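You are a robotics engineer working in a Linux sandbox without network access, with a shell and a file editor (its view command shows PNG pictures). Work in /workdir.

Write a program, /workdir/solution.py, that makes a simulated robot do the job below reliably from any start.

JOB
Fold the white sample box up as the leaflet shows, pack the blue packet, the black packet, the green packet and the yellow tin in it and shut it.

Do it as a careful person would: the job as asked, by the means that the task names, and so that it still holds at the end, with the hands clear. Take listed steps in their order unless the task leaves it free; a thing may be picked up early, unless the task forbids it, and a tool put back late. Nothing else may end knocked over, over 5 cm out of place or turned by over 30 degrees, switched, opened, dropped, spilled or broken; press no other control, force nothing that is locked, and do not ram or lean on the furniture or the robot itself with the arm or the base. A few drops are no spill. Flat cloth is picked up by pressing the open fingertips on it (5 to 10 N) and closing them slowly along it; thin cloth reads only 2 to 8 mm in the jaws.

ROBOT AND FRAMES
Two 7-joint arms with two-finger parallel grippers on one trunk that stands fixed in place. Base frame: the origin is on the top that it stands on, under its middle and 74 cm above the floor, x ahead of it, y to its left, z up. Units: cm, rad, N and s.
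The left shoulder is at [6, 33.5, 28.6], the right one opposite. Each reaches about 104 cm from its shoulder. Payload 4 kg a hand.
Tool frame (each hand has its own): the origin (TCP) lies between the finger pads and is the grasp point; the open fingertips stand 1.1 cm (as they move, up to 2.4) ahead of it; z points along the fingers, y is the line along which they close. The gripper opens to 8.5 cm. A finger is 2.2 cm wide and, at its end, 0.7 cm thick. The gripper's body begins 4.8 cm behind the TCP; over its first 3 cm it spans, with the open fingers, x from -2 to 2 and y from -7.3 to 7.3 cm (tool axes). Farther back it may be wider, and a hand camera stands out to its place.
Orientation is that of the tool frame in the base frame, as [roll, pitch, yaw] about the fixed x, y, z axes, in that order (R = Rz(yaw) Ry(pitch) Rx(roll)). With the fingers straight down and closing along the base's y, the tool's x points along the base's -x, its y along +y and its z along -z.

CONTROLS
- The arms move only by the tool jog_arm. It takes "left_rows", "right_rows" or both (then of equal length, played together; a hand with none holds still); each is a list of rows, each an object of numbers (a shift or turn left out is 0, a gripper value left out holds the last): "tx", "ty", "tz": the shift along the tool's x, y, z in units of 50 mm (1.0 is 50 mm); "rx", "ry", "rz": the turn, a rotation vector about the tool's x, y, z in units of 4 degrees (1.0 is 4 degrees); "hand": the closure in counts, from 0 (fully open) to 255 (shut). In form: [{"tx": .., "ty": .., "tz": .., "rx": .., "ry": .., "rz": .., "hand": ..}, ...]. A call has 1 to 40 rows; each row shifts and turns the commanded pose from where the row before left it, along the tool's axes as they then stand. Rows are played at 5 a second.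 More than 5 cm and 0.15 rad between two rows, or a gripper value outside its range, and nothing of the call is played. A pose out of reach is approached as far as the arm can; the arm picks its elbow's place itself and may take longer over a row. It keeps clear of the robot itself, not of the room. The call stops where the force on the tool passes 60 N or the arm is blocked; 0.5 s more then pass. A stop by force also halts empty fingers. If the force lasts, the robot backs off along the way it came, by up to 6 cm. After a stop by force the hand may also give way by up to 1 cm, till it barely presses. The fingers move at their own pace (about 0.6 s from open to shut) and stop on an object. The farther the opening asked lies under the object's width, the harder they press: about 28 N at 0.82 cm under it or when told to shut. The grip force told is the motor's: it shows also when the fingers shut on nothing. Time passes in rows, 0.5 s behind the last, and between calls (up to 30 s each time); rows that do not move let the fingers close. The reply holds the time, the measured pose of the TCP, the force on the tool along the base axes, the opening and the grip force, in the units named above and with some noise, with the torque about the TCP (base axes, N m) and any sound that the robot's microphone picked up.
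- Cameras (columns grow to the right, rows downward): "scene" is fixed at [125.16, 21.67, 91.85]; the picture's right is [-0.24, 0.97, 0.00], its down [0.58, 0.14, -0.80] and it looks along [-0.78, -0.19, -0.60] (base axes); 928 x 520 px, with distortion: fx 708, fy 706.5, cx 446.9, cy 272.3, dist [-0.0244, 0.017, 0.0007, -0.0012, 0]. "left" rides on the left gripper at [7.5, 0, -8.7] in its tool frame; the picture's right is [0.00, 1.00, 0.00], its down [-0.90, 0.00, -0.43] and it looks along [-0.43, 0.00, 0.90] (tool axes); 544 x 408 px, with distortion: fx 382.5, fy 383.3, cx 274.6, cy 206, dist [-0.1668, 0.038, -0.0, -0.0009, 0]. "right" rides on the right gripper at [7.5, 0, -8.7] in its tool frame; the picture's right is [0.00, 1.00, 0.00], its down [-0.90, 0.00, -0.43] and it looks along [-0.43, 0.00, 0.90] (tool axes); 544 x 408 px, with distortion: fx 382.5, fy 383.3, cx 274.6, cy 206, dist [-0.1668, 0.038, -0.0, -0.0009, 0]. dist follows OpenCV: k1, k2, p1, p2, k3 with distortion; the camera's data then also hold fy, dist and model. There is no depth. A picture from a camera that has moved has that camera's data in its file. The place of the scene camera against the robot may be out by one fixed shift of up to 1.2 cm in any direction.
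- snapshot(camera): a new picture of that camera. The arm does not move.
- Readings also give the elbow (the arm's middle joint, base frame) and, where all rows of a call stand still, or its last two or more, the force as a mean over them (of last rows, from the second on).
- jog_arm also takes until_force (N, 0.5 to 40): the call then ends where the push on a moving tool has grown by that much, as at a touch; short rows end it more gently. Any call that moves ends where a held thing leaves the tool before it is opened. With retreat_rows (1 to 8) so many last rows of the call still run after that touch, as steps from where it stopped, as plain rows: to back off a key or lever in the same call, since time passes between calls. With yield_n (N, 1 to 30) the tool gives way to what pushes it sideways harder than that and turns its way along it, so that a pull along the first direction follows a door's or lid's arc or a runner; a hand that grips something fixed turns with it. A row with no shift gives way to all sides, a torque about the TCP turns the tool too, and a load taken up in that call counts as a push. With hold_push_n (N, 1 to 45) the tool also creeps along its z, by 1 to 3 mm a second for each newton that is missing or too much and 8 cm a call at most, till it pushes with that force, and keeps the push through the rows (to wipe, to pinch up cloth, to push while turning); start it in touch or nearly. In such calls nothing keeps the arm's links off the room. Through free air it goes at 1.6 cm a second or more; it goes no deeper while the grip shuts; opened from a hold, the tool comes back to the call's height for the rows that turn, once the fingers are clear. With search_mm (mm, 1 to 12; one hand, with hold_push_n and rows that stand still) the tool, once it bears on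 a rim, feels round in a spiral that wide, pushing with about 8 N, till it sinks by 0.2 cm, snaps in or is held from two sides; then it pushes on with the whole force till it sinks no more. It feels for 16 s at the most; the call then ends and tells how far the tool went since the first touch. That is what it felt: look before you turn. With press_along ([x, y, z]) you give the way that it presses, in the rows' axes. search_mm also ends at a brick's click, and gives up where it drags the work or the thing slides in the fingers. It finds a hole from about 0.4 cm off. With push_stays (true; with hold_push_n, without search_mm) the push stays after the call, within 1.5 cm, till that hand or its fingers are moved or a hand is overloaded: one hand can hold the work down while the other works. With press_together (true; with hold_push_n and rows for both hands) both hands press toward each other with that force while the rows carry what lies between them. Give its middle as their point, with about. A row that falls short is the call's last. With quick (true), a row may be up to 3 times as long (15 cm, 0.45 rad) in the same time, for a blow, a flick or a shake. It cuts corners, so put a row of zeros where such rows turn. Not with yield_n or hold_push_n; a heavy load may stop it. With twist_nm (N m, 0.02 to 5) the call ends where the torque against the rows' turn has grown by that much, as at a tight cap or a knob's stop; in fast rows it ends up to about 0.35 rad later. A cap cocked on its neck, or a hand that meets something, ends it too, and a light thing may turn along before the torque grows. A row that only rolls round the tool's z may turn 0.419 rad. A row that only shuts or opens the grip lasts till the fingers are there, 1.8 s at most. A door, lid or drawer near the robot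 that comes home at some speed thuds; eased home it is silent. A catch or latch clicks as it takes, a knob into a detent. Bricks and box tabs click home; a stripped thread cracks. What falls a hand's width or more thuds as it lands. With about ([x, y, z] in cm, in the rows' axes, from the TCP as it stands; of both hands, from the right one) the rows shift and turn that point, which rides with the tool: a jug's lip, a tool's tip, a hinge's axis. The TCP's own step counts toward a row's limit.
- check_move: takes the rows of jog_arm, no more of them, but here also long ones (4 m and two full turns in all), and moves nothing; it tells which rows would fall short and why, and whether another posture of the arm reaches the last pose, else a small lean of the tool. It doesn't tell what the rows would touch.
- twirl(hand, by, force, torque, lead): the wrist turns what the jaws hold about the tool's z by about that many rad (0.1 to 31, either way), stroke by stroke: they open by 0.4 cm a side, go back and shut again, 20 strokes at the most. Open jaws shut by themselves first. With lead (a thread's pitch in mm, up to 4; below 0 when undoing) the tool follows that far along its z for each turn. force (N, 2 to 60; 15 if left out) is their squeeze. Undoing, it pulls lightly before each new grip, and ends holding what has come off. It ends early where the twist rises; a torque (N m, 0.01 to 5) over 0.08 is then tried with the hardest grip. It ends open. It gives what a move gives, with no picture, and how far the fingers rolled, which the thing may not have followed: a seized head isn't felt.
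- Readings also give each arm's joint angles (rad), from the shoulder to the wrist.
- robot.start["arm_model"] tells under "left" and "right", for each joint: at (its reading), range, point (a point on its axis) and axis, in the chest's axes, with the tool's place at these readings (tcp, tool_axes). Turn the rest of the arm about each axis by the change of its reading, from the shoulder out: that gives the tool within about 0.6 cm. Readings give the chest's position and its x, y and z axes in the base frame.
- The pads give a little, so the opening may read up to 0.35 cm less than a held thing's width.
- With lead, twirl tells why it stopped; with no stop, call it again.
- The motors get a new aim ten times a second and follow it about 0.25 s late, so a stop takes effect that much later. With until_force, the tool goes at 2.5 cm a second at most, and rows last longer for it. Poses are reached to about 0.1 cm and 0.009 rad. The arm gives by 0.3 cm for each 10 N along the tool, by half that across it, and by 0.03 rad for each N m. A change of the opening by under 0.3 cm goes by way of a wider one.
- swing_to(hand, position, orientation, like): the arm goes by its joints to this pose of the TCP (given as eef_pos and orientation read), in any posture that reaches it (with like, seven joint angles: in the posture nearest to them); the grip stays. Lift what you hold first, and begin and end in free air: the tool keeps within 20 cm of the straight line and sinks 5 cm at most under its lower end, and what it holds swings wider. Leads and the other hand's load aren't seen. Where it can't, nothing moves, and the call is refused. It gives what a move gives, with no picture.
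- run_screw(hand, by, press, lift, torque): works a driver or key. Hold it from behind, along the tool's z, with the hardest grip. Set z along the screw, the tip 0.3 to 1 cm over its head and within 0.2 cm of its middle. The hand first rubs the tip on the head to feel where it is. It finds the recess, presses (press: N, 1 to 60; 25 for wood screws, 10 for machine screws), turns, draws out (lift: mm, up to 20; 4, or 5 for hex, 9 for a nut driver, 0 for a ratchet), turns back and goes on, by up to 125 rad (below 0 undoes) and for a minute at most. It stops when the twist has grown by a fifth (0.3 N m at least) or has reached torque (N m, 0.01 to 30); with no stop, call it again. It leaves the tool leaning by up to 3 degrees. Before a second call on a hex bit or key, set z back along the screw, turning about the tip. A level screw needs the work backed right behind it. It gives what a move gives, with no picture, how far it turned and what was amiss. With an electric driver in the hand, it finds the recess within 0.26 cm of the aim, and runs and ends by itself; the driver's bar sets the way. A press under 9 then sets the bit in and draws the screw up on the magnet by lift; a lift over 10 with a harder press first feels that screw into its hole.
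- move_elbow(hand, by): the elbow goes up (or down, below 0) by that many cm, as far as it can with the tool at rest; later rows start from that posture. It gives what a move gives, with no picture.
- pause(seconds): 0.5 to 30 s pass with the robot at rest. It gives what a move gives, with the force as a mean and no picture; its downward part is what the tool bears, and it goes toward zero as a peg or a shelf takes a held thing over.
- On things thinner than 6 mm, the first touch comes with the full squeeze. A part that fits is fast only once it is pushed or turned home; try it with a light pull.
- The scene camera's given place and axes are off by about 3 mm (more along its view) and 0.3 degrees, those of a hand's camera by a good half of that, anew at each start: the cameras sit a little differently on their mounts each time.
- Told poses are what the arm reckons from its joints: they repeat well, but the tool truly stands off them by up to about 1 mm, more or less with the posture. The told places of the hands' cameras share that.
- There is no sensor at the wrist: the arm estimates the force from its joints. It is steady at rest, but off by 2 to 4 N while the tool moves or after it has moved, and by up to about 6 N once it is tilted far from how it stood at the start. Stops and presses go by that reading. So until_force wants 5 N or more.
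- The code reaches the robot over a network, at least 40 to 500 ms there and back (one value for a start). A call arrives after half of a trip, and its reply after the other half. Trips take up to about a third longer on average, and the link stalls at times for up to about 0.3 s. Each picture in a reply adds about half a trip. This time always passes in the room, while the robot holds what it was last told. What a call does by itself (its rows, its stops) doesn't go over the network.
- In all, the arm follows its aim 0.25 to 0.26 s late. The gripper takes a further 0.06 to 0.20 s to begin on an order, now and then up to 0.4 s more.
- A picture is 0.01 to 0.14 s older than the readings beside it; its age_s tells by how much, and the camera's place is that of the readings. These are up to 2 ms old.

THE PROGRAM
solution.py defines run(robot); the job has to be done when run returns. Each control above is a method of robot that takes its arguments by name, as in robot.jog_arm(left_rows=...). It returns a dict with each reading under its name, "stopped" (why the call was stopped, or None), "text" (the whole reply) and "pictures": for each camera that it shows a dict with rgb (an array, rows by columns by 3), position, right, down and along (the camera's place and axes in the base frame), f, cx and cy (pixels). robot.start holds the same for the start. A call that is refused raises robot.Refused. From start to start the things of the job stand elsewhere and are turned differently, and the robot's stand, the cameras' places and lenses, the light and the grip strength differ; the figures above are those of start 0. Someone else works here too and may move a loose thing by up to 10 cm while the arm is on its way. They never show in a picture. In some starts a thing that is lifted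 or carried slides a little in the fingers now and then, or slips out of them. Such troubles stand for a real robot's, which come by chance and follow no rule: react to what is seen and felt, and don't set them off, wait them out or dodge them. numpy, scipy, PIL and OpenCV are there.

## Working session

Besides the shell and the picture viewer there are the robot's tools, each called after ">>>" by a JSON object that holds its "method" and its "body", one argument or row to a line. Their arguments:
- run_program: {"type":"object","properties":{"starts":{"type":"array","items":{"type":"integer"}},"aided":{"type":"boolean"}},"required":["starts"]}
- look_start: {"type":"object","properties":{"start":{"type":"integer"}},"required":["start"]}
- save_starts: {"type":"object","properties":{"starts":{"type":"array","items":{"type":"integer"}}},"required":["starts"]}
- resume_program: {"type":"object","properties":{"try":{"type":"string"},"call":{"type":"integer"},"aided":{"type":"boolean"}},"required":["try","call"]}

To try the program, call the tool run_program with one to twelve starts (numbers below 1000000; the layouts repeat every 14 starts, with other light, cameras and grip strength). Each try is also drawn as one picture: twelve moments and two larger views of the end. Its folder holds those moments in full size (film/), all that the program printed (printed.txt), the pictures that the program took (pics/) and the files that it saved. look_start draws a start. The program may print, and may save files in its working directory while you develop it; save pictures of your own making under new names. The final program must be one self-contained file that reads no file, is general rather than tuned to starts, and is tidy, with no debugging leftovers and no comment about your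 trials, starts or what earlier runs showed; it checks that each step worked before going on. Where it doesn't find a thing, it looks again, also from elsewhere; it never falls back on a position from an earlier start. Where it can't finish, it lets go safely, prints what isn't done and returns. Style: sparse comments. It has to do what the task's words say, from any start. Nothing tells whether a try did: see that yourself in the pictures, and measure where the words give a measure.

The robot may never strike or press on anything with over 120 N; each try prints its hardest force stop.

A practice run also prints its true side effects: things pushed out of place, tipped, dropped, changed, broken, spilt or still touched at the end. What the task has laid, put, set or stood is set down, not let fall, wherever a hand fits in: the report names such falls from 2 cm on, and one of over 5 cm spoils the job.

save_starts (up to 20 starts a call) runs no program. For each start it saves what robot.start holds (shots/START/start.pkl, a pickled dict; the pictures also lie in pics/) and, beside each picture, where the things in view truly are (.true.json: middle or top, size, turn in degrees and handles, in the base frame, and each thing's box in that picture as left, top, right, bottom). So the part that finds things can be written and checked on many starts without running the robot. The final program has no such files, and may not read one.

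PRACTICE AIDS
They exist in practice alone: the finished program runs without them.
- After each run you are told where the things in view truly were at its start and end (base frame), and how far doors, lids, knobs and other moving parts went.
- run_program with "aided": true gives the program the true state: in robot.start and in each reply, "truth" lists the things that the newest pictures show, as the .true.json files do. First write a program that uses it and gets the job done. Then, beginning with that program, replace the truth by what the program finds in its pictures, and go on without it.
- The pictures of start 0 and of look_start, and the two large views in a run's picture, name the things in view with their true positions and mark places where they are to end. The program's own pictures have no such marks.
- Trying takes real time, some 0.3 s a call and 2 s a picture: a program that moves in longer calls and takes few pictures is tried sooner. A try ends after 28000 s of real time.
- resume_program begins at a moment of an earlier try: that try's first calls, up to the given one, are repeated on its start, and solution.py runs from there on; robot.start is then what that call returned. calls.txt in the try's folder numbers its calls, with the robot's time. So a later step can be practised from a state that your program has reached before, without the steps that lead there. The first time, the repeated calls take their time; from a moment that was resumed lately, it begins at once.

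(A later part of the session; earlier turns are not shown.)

View /workdir/dev/v.png

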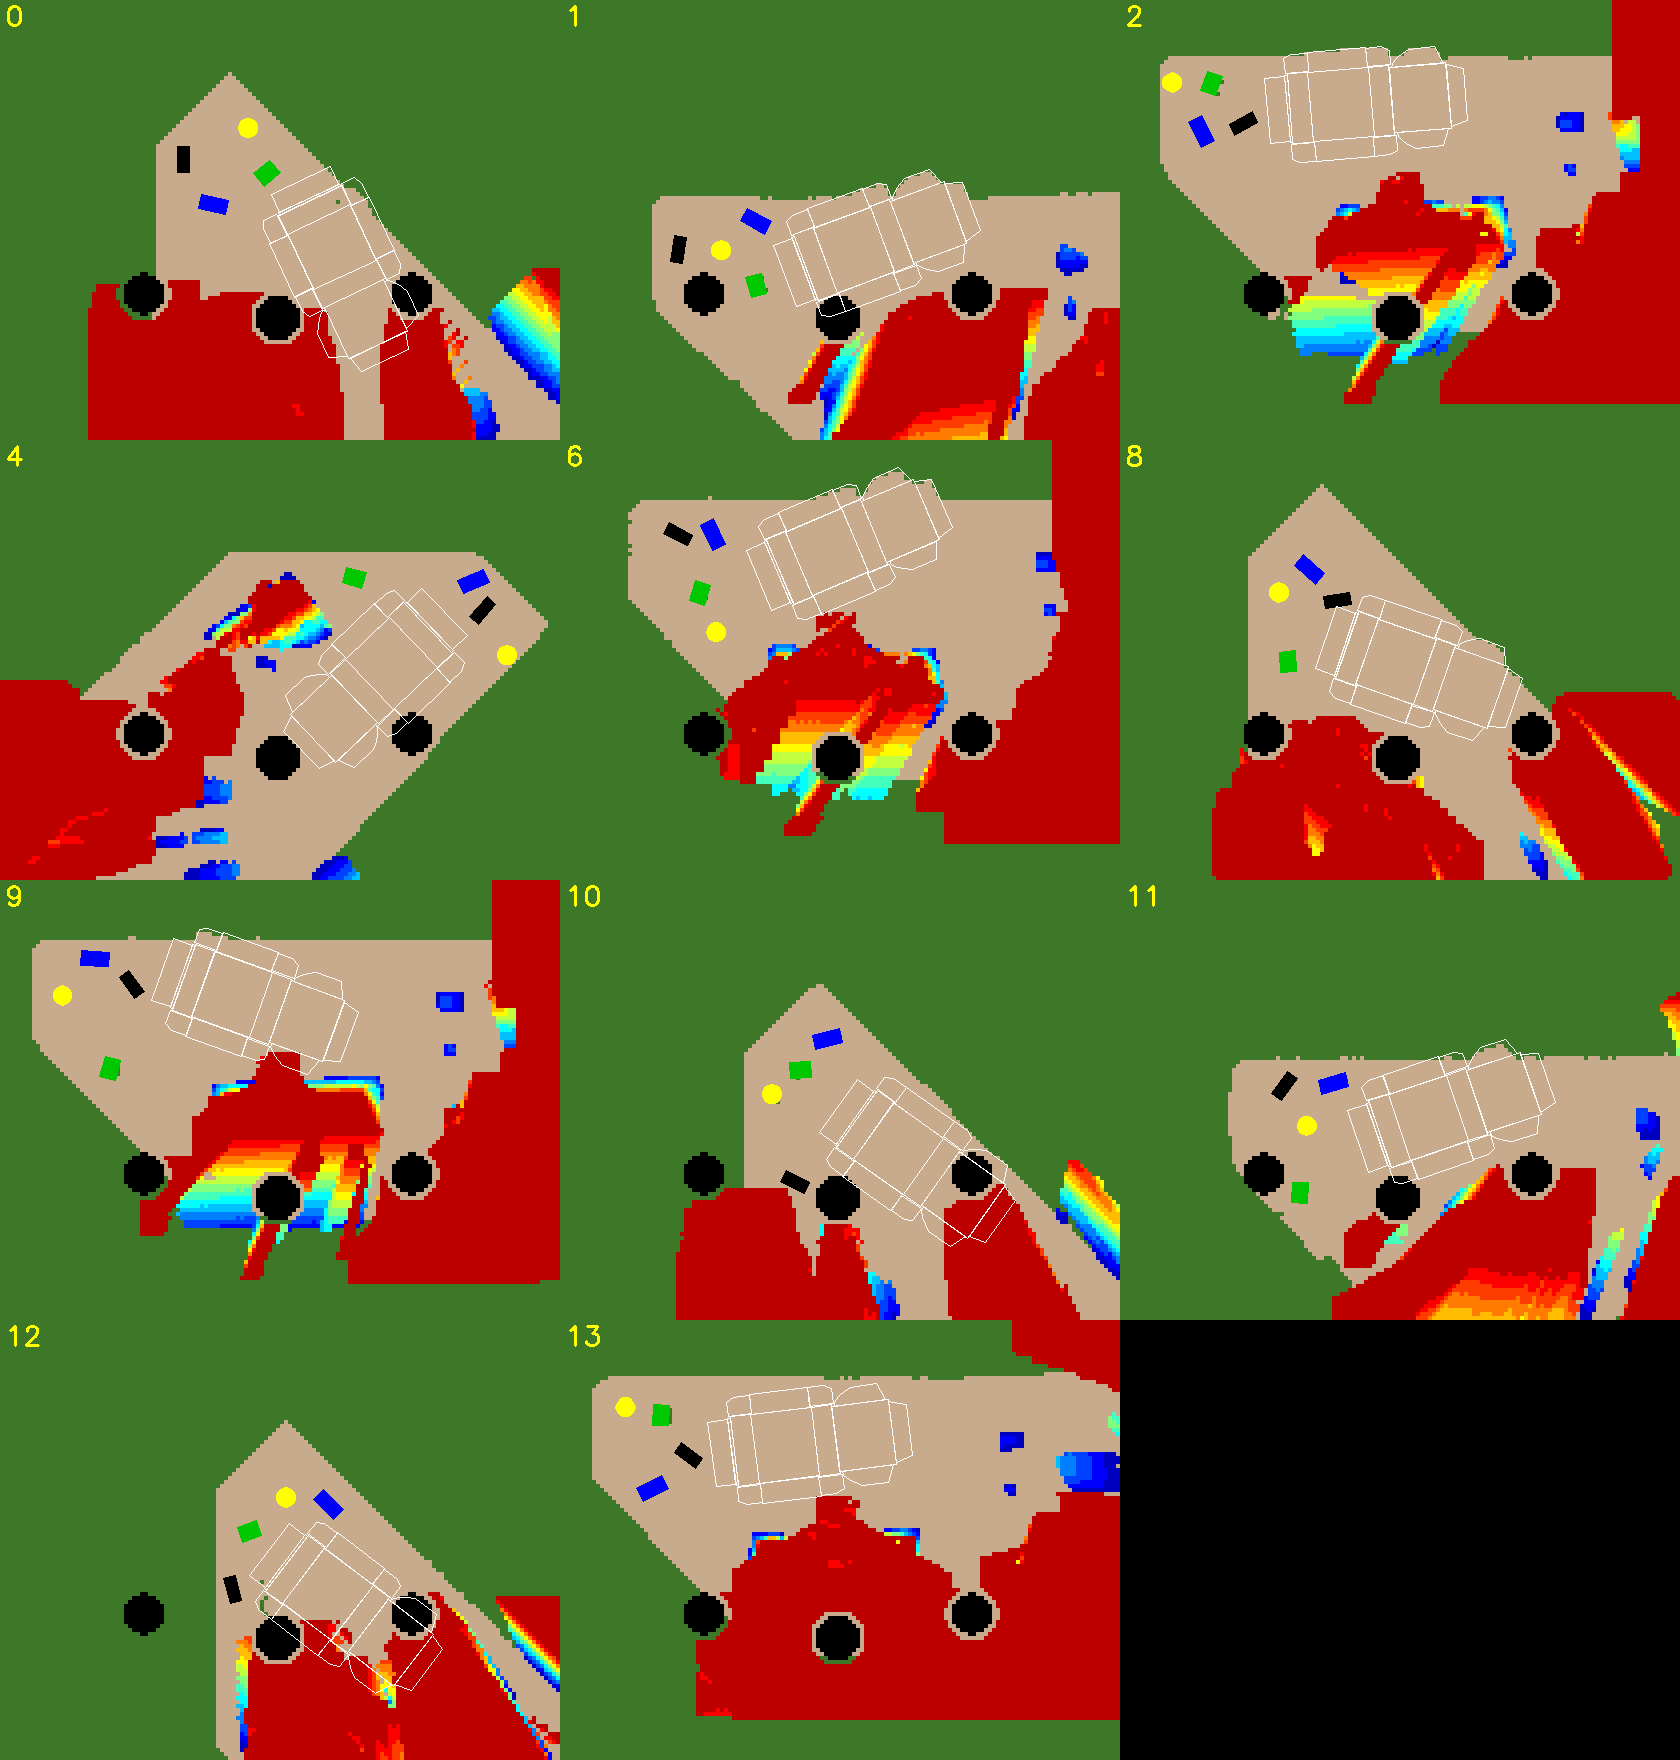

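```bash
cd /workdir; cat dev/e6.py dev/e7.py dev/e8.py; ls runs | tr '\n' ' '; for d in runs/00[6-9]* runs/01[0-2]*; do echo == $d; head -c 1500 $d/log.txt 2>/dev/null | cut -c1-170 | head -8; done
```

```text
def run(robot):
    g=Rig(robot); g.box(); W,V=g.W,g.V
    h,l='right','left'
    L=g.cmd[l][1]; s=np.sign(L[:,1]@V(1,0,0)); tip=np.array([0,-s*4.25,1.06])
    P=lambda x,z:(W(-x,-3,z)-L@tip,L)
    def arc(a,r=4.2):
        a=rad(a); return P(8.65+r*np.cos(a)+.15*np.sin(a),.15+r*np.sin(a)-.25*np.cos(a))
    def fold(a,wait=0):
        g.go(l,[arc(b) for b in list(range(70,a,15))+[a]],1.2)
        if wait: g.take(robot.pause(seconds=wait))
        g.show(l,a); g.angles()
        g.go(l,[arc(b) for b in range(a,60,-25)]+[arc(60)],2.5); g.angles()
    g.go(l,[arc(60)])
    fold(135); fold(135,6); fold(155); fold(170); fold(185)
    g.show(h)
    g.snap(h)
def run(robot):
    g=Rig(robot); g.box(); W,V=g.W,g.V
    A=abs(robot.start['pictures']['scene']['f']-682.7)<.01
    h,l='right','left'
    def ori(t):
        L=frame(V(-np.sin(t),0,-np.cos(t)),V(1,0,0))
        if L[1,0]<0: L=frame(L[:,2],-L[:,1])
        return L
    s=np.sign(ori(0)[:,1]@V(1,0,0))
    if g.c[0]<30:
        L=frame(-Z,V(1,0,0))
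        if L[0,0]>0: L=frame(-Z,V(-1,0,0))
        g.grip(l,0,1); g.go(l,[(W(-2,-4,25),L),(W(-2,-4,1.8),L)],4); g.show(l)
        g.go(l,[g.cmd[l]]*3,hold_push_n=12); g.sync(l); g.show(l)
        p=g.cmd[l][0]
        for d in(V(0,-2.5,0),V(-3,-2.5,0),V(3,0,0)):
            g.go(l,[(p+d,L)],.7,hold_push_n=12); g.show(l); g.angles()
        return
    if A:
        H=frame(V(0,-np.sin(rad(25)),-np.cos(rad(25))),Y)
        g.go(h,[(W(-1,3,9),H,255),(W(-1,3,2.7),H)],4)
        g.go(h,[g.cmd[h]]*3,hold_push_n=30,push_stays=True,press_along=[float(x) for x in H.T@-Z]); g.show(h,'hold')
        L=ori(rad(5)); tip=np.array([0,s*4.25,1.06])
        P=lambda x,z,y=-3:(W(x,y,z)-L@tip,L)
        g.swing(l,*P(14.3,6)); g.angles(); g.box()
        g.go(l,[P(14.1,.8)]); g.go(l,[P(14.1,-1)],.2,until_force=5); g.show(l,'table'); g.show(h)
        z0=(g.pose(l)[0]+L@tip)[2]; log('z0',z0)
        r=5.1-1.0
        g.go(l,[P(8.65+r,z0-.08)],.5); g.show(l,'pre'); g.show(h)
        g.go(l,[P(8.65+r*np.cos(rad(a)),z0+4.6*np.sin(rad(a))) for a in(20,40,60)],3); g.show(l); g.angles()
        if g.truth['right side']['now']<5: return
        def arc(a,r=4.2):
            a=rad(a); return P(8.65+r*np.cos(a)+.15*np.sin(a),.15+r*np.sin(a)-.25*np.cos(a))
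        g.go(l,[arc(b) for b in(80,100,120,135,152)],2); g.take(robot.pause(seconds=12)); g.show(l); g.angles()
        g.go(l,[arc(b) for b in(130,100,70)],2.5); g.angles(); g.box()
        # ear with the back of the inner finger
        L=ori(0); E=lambda x,y,gap=8.5:(W(x+gap/2,y,1.0+tipz(gap)),L,cnt(gap))
        g.go(l,[P(10,8),(E(11,-11)[0]+7*Z,L),E(11,-11)],3)
        g.go(l,[E(7.5,-10.5),E(5.5,-8.8)],1); g.show(l,'ear1'); g.angles(); g.snap(l)
        g.go(l,[E(4.5,-6),E(4.5,-3.5)],1); g.show(l,'ear2'); g.angles()
        g.go(l,[E(6.5,-3.5,4),E(7.9,-3.5,1)],1); g.grip(l,255,5); g.show(l,'ear3'); g.angles()
        g.go(l,[E(6.5,-3.5,4),E(4.5,-3.5,8.5),(E(4.5,-3.5)[0]+6*Z,L)],2); g.angles()
    else:
        g.go(h,[(g.cmd[h][0]+[0,-20,5],g.cmd[h][1])],4)
        def Q(t,gap,x,z,c=None): 
            L=ori(rad(t)); return (W(x,-2,z)-L@[0,-s*(gap/2+.7),tipz(gap)],L,cnt(c or gap))
        g.go(l,[Q(3,6.8,6.6,8),Q(3,6.8,6.6,.6)],4,.14)
        g.go(l,[g.cmd[l]]*3,hold_push_n=15); g.sync(l); g.show(l,'press')
        g.take(robot.jog_arm(left_rows=[{'hand':cnt(5.6)}]*3,hold_push_n=15)); g.show(l,'pinch'); g.angles()
        gap=g.r[l+'_finger_gap']
        g.take(robot.jog_arm(left_rows=[{'rx':-s*7/4*np.sign(1)*(1 if (rv(g.pose(l)[1][:,0]*-s*.1)@g.pose(l)[1][:,1]*s)[2]>(g.pose(l)[1][:,1]*s)[2] else -1)}]*4,hold_push_n=15,about=[0,float(-s*(gap/2+.7)),float(tipz(gap))])); g.show(l,'roll'); g.angles()
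        g.take(robot.jog_arm(left_rows=[{'hand':cnt(7.5)}]*2)); g.show(l,'open'); g.angles()
def run(robot):
    g=Rig(robot); g.box(); W,V=g.W,g.V; n=which(robot); log('start',n)
    h,l='right','left'
    def hold(x,y,F):
        H=frame(V(0,-np.sin(rad(20)),-np.cos(rad(20))),Y)
        g.go(h,[(W(x,y,9),H,255),(W(x,y,2.6),H)],4)
        g.go(h,[g.cmd[h]]*4,hold_push_n=F,push_stays=True,press_along=fl(H.T@-Z)); g.show(h,'hold')
    def touch(a,P,x,y):
        g.go(a,[P(x,y,8),P(x,y,.8)],4,.14); g.go(a,[P(x,y,-1)],.2,until_force=5); g.show(a,'table')
        return g.pose(a)[0][2]-P(x,y,0)[0][2]
    if n==7:
        hold(0,4,30); g.angles(); g.box()
        L=frame(-Z,V(1,0,0))
        if L[1,0]<0: L=frame(-Z,V(-1,0,0))
        P=lambda x,y,z:(W(x,y-1.1,z+1.06),L)
        z0=touch(l,P,0,-19.2); log('z0',z0)
        g.go(l,[P(0,-18.2,z0+.05)],.3); g.show(l,'pre'); g.show(h)
        for a in(3,6,10,15,22,30,45):
            r=10.97-.45
            g.go(l,[P(0,-7.66-r*np.cos(rad(a)),z0+10.97*np.sin(rad(a)))],.5); g.show(l,a); g.angles()
        g.snap(l)
        g.go(l,[P(0,-22,6)]); g.angles()
    elif n==21:
        L={a:near(g,a,-Z,V(0,1,0)) for a in(h,l)}; sg={l:-1,h:1}
        P=lambda a,x,z:(W(sg[a]*(x+1.1),2,z+1.06),L[a])
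        z0=touch(h,lambda x,y,z:P(h,x,z),14.4,0); log('z0',z0)
        g.go(l,[P(l,14.4,8),P(l,14.4,z0+.05)],4); g.go(h,[P(h,14.4,z0+.05)])
        for x,z in((13.3,.05),(13.3,1),(13.2,2.5),(12.8,2.5),(12.4,2.5),(11.8,3),(11,3.6)):
            go2(g,{a:[P(a,x,z0+z)] for a in(h,l)},.3); g.show(l,(x,z)); g.show(h); g.angles()
        go2(g,{a:[P(a,14.5,z0+2)] for a in(h,l)},.5); g.angles()
    else:
        hold(-1,4,45); g.angles(); g.box()
        L=near(g,l,-Z,V(0,1,0))
        P=lambda x,y,z:(W(x+1.1,y,z+1.06),L)
        z0=touch(l,P,14.3,-2.5); log('z0',z0)
        g.go(l,[P(12.5,-2.5,z0+.05)],.3); g.show(l,'pre'); g.show(h); g.angles()
        for a in(5,10,15,22,30,45):
            g.go(l,[P(8.65+3.85*np.cos(rad(a)),-2.5,z0+5.1*np.sin(rad(a)))],.3); g.show(l,a); g.angles()
        g.go(l,[P(15,-2.5,3)]); g.angles()
002_start7 003_start7 004_start21 004_start7 005_start21 005_start7 006_start21 006_start7 007_start21 007_start7 008_start7 009_start12 009_start21 009_start7 011_start21 011_start35 011_start7 012_start7 013_start7 014_start7 015_start7 016_start7 017_start7 018_start7 019_start7 020_start7 021_start7 022_start7 023_start7 024_start7 025_start7 026_start7 027_start7 028_start7 029_start7 030_start0 030_start1 030_start10 030_start11 030_start12 030_start13 030_start2 030_start3 030_start4 030_start5 030_start6 030_start8 031_start14 031_start15 031_start16 031_start18 031_start20 031_start22 031_start23 031_start24 031_start25 031_start26 031_start27 == runs/006_start21
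   swing [ 0.42  0.53 -0.05  2.05  0.1   0.52 -2.06] [ 0.43  0.53 -0.04  2.05  0.08  0.51 -2.05]
press left t 8.7 p [10.71 -2.05  1.73] cmd-p [-0.03  0.05 -0.76] F [ 3.73 -2.31 20.5 ] gap 7.04 gf 7.4
pinch left t 9.8 p [10.84 -2.02  2.01] cmd-p [-0.44  0.02 -0.71] F [11.75 -0.69 22.1 ] gap 5.91 gf 14.4
   ANG {} [52.2, 13.5, 0.2] 177.0 0
5 left t 11.1 p [10.31 -1.98  2.17] cmd-p [-0.08 -0.02 -0.63] F [ 6.5  -1.66 17.2 ] gap 5.89 gf 11.0
   ANG {'right side': 3.9} [52.7, 13.4, 0.2] 177.0 0
10 left t 12.4 p [10.12 -1.98  2.42] cmd-p [-0.07 -0.02 -0.65] F [ 7.26 -0.92 17.  ] gap 5.89 gf 11.7
   ANG {'right side': 9.3} [52.7, 13.4, 0.2] 177.0 0
== runs/006_start7
hold right t 3.6 p [-0.08  6.48  2.55] cmd-p [0.08 0.02 0.15] F [ 4.12  6.68 17.42] gap 0.0 gf 17.8
   swing [ 0.49  0.52  0.11  2.07 -0.08  0.49 -1.85] [ 0.51  0.53  0.14  2.07 -0.11  0.49 -1.81]
   ANG {} [52.3, 13.6, 0.1] 177.0 0
   >> stopped in row 6 (left hand): the force on the tool changed by as much as was asked
table left t 9.8 p [ 9.87 -4.05  1.35] cmd-p [0. 0. 0.] F [ 1.63 -0.52  0.5 ] gap 8.51 gf 0.1
 right t 9.8 p [-0.09  6.54  2.54] cmd-p [0.19 0.06 0.16] F [ 6.95  8.88 29.2 ] gap 0.0 gf 17.8
z0 0.032520820649679205
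pre left t 11.2 p [ 9.26 -4.09  1.3 ] cmd-p [-0.43  0.09  0.  ] F [6.66 0.95 3.1 ] gap 8.51 gf 0.1
== runs/007_start21
   swing [ 0.42  0.53 -0.05  2.05  0.1   0.52 -2.07] [ 0.44  0.53 -0.03  2.06  0.08  0.51 -2.05]
press left t 9.1 p [10.74 -2.    1.69] cmd-p [ 0.04  0.   -1.16] F [ 4.57 -3.07 29.3 ] gap 7.13 gf 11.7
pinch left t 10.1 p [11.21 -1.96  2.1 ] cmd-p [-0.41 -0.04 -1.34] F [14.46 -2.65 37.1 ] gap 5.47 gf 24.3
   ANG {} [52.1, 13.5, 0.2] 177.0 0
   >> stops so far: 1, the hardest at 60 N | stopped in row 2 (left hand): the force on the tool passed its limit at 60 N (the readings are from after the stop)
(3, 6, 9, 12, 15) left t 11.2 p [10.68 -1.86  2.41] cmd-p [0. 0. 0.] F [0.49 0.13 6.2 ] gap 4.49 gf 0.5
   ANG {} [53.0, 13.3, 0.2] 177.0 0
   >> stops so far: 1, the hardest at 60 N
== runs/007_start7
hold right t 3.6 p [-0.08  6.44  2.51] cmd-p [0.08 0.06 0.19] F [ 3.01  6.77 15.06] gap 0.0 gf 17.8
   swing [ 0.25  1.09  0.06  0.81 -0.1   1.5  -1.72] [ 0.27  1.09  0.1   0.81 -0.13  1.51 -1.7 ]
   ANG {} [52.3, 13.6, 0.2] 177.0 0
down left t 8.4 p [-10.76  -4.96   1.  ] cmd-p [-0.01 -0.04 -0.18] F [-0.11  0.19  1.1 ] gap 8.51 gf 0.1
pre left t 10.2 p [-9.48 -5.07  0.98] cmd-p [ 0.31  0.07 -0.16] F [-5.34 -1.28 -0.8 ] gap 8.51 gf 0.7
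 right t 10.2 p [-0.06  6.46  2.49] cmd-p [0.15 0.15 0.21] F [ 3.24  8.78 23.5 ] gap 0.0 gf 17.6
(12.9, -0.5) left t 11.4 p [-9.39 -5.14  1.77] cmd-p [ 0.32  0.14 -0.15] F [-6.44 -1.24 -0.9 ] gap 8.58 gf 0.0
   ANG {'left side': 10.2} [52.3, 13.7, 0.1] 178.0 0
== runs/008_start7
start keys ['stopped', 'text', 'clock', 'left_eef_pos', 'left_orientation', 'left_force', 'left_mean force', 'left_moment', 'left_finger_gap', 'left_gripper_force', 'left
135 left t 39.5 p [-2.1  -3.12  5.55] cmd-p [ 0.15 -0.02 -0.14] F [-3.69 -0.76  0.6 ] gap 8.51 gf 0.3
   ANG {'left side': 131.5} [52.1, 13.9, 0.1] 179.0 0
   ANG {'left side': 70.8} [52.1, 13.9, 0.1] 179.0 0
135 left t 49.6 p [-2.03 -3.09  5.51] cmd-p [ 0.08 -0.05 -0.1 ] F [-3.17 -1.21  1.31] gap 8.51 gf 0.1
   ANG {'left side': 132.0} [52.1, 13.9, 0.1] 179.0 0
   ANG {'left side': 76.9} [52.1, 13.9, 0.1] 179.0 0
155 left t 53.4 p [-1.61 -3.09  4.92] cmd-p [ 0.54 -0.04 -0.65] F [-7.07 -1.82 11.3 ] gap 8.58 gf 0.1
== runs/009_start12
 left t 5.1 p [-1.89 -4.    1.72] cmd-p [-0.11  0.    0.08] F [-0.1  -0.84  1.2 ] gap 8.51 gf 0.2
 left t 6.6 p [-1.93 -4.02  1.37] cmd-p [0. 0. 0.] F [ 1.06 -1.78  7.4 ] gap 8.55 gf 0.2
 left t 8.2 p [-2.13 -6.    1.31] cmd-p [ 0.2  -0.52  0.06] F [0.2  3.96 9.7 ] gap 8.66 gf 1.1
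   ANG {} [11.8, -11.6, 0.2] 142.0 0
 left t 10.5 p [-4.71 -6.3   1.28] cmd-p [-0.23 -0.22  0.09] F [ 5.88 -2.   13.1 ] gap 8.66 gf 1.2
   ANG {} [13.2, -12.4, 0.2] 141.0 0
 left t 13.9 p [ 0.63 -3.92  1.29] cmd-p [ 0.44 -0.1   0.08] F [-4.2 -2.9 10.2] gap 8.7 gf 1.7
   ANG {} [9.6, -12.1, 0.2] 143.0 0
== runs/009_start21
press left t 6.4 p [10.8  -1.99  1.77] cmd-p [0. 0. 0.] F [ 2.11 -0.31  9.95] gap 6.97 gf 4.8
pinch left t 7.8 p [11.07 -1.96  2.07] cmd-p [-0.27 -0.02 -0.3 ] F [ 6.48 -0.8  16.99] gap 5.75 gf 7.4
   ANG {} [52.1, 13.5, 0.2] 177.0 0
   >> stopped in row 4 (left hand): the held thing left the tool
roll left t 9.2 p [ 9.85 -2.01  2.56] cmd-p [ 0.95  0.02 -0.79] F [3.05 0.96 2.2 ] gap 5.68 gf 0.2
   ANG {} [52.3, 13.5, 0.2] 177.0 0
open left t 10.7 p [ 9.92 -2.    2.49] cmd-p [ 0.88  0.02 -0.72] F [2.15 0.54 2.18] gap 7.57 gf 0.2
   ANG {} [52.4, 13.5, 0.2] 177.0 0
== runs/009_start7
hold right t 3.6 p [-1.06  2.91  2.5 ] cmd-p [0.06 0.09 0.2 ] F [ 3.75  7.3  15.95] gap 0.0 gf 17.8
   swing [ 0.53  0.52  0.12  2.08 -0.06  0.46 -1.89] [ 0.54  0.52  0.14  2.08 -0.09  0.47 -1.86]
   ANG {} [52.4, 13.6, 0.2] 177.0 0
   >> stopped in row 6 (left hand): the force on the tool changed by as much as was asked
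table left t 9.8 p [ 9.93 -3.06  1.48] cmd-p [0. 0. 0.] F [ 2.32 -0.28  0.7 ] gap 8.51 gf 0.1
 right t 9.8 p [-0.92  2.97  2.48] cmd-p [0.11 0.14 0.22] F [ 5.99  9.83 28.7 ] gap 0.0 gf 17.8
z0 0.05362171334520238
pre left t 11.0 p [ 9.26 -3.06  1.39] cmd-p [-0.65  0.06  0.01] F [10.11  0.13  4.9 ] gap 8.58 gf 0.0
== runs/011_start21
start 5
hold right t 3.6 p [-1.15  3.85  2.47] cmd-p [0.15 0.15 0.13] F [ 5.44  6.3  20.83] gap 0.0 gf 33.3
   ANG {} [52.4, 13.6, 0.1] 177.0 0
   >> stopped in row 6 (left hand): the force on the tool changed by as much as was asked
table left t 8.8 p [15.36 -2.48  1.09] cmd-p [0. 0. 0.] F [ 0.15 -0.89  2.2 ] gap 8.51 gf 0.1
z0 0.03000000000000025
pre left t 10.6 p [14.42 -2.58  1.09] cmd-p [-0.82  0.08  0.05] F [12.89 -3.23  6.2 ] gap 8.56 gf 0.2
 right t 10.6 p [-1.37  3.84  2.45] cmd-p [0.56 0.37 0.15] F [ 6.55  8.85 42.4 ] gap 0.0 gf 33.9
== runs/011_start35
start 35
hold right t 3.6 p [-1.07  3.87  2.55] cmd-p [0.07 0.13 0.05] F [ 6.98  6.12 21.78] gap 0.0 gf 22.6
   ANG {} [52.3, 13.6, 0.1] 177.0 0
   >> stopped in row 6 (left hand): the force on the tool changed by as much as was asked
table left t 9.0 p [15.36 -2.48  1.09] cmd-p [0. 0. 0.] F [-0.66  1.07 -0.1 ] gap 8.53 gf 0.0
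z0 0.03000000000000025
pre left t 10.8 p [14.36 -2.6   1.1 ] cmd-p [-0.76  0.1   0.04] F [12.15 -0.57  3.7 ] gap 8.53 gf 0.3
 right t 10.8 p [-1.35  3.78  2.52] cmd-p [0.45 0.32 0.08] F [ 8.01  9.63 42.8 ] gap 0.0 gf 22.5
== runs/011_start7
start 7
hold right t 3.8 p [-0.08  3.95  2.55] cmd-p [0.08 0.05 0.05] F [ 3.94  8.23 21.21] gap 0.0 gf 17.8
   ANG {} [52.3, 13.6, 0.2] 177.0 0
   >> stopped in row 7 (left hand): the force on the tool changed by as much as was asked
table left t 9.4 p [  0.01 -20.3    1.09] cmd-p [0. 0. 0.] F [0.29 0.12 0.1 ] gap 8.51 gf 0.0
z0 0.03000000000000025
pre left t 10.8 p [  0.04 -19.85   1.16] cmd-p [-0.04  0.55 -0.02] F [ 0.82 -6.07 -0.2 ] gap 8.51 gf 0.0
 right t 10.8 p [-0.05  4.02  2.53] cmd-p [0.15 0.08 0.07] F [ 5.49  9.9  29.4 ] gap 0.0 gf 17.9
== runs/012_start7
pre l t 8.6 p [-14.77   1.39   1.49] err [ 1.02  0.11 -0.52] F [-17.   2.   1.] gap 8.51
pre r t 8.6 p [14.94  1.39  1.08] err [-1.19  0.11 -0.11] F [18.  3.  9.] gap 8.58
   ANG   | [52.1, 13.6, 0.4] 177.0 1
up l t 11.2 p [-12.94   1.56   3.9 ] err [-0.18 -0.06  0.13] F [ 1.  1. -0.] gap 8.51
up r t 11.2 p [12.91  1.71  4.01] err [ 0.21 -0.21  0.02] F [-3.  2.  1.] gap 8.51
   ANG  ls=16 rs=11 | [50.0, 13.6, 0.2] 177.0 0
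rest l t 13.0 p [-15.27   1.47   1.13] err [-0.08  0.03  0.07] F [-0. -0. -0.] gap 8.51
rest r t 13.0 p [15.35  1.41  1.37] err [ 0.    0.09 -0.17] F [-1.  0.  3.] gap 8.51
```

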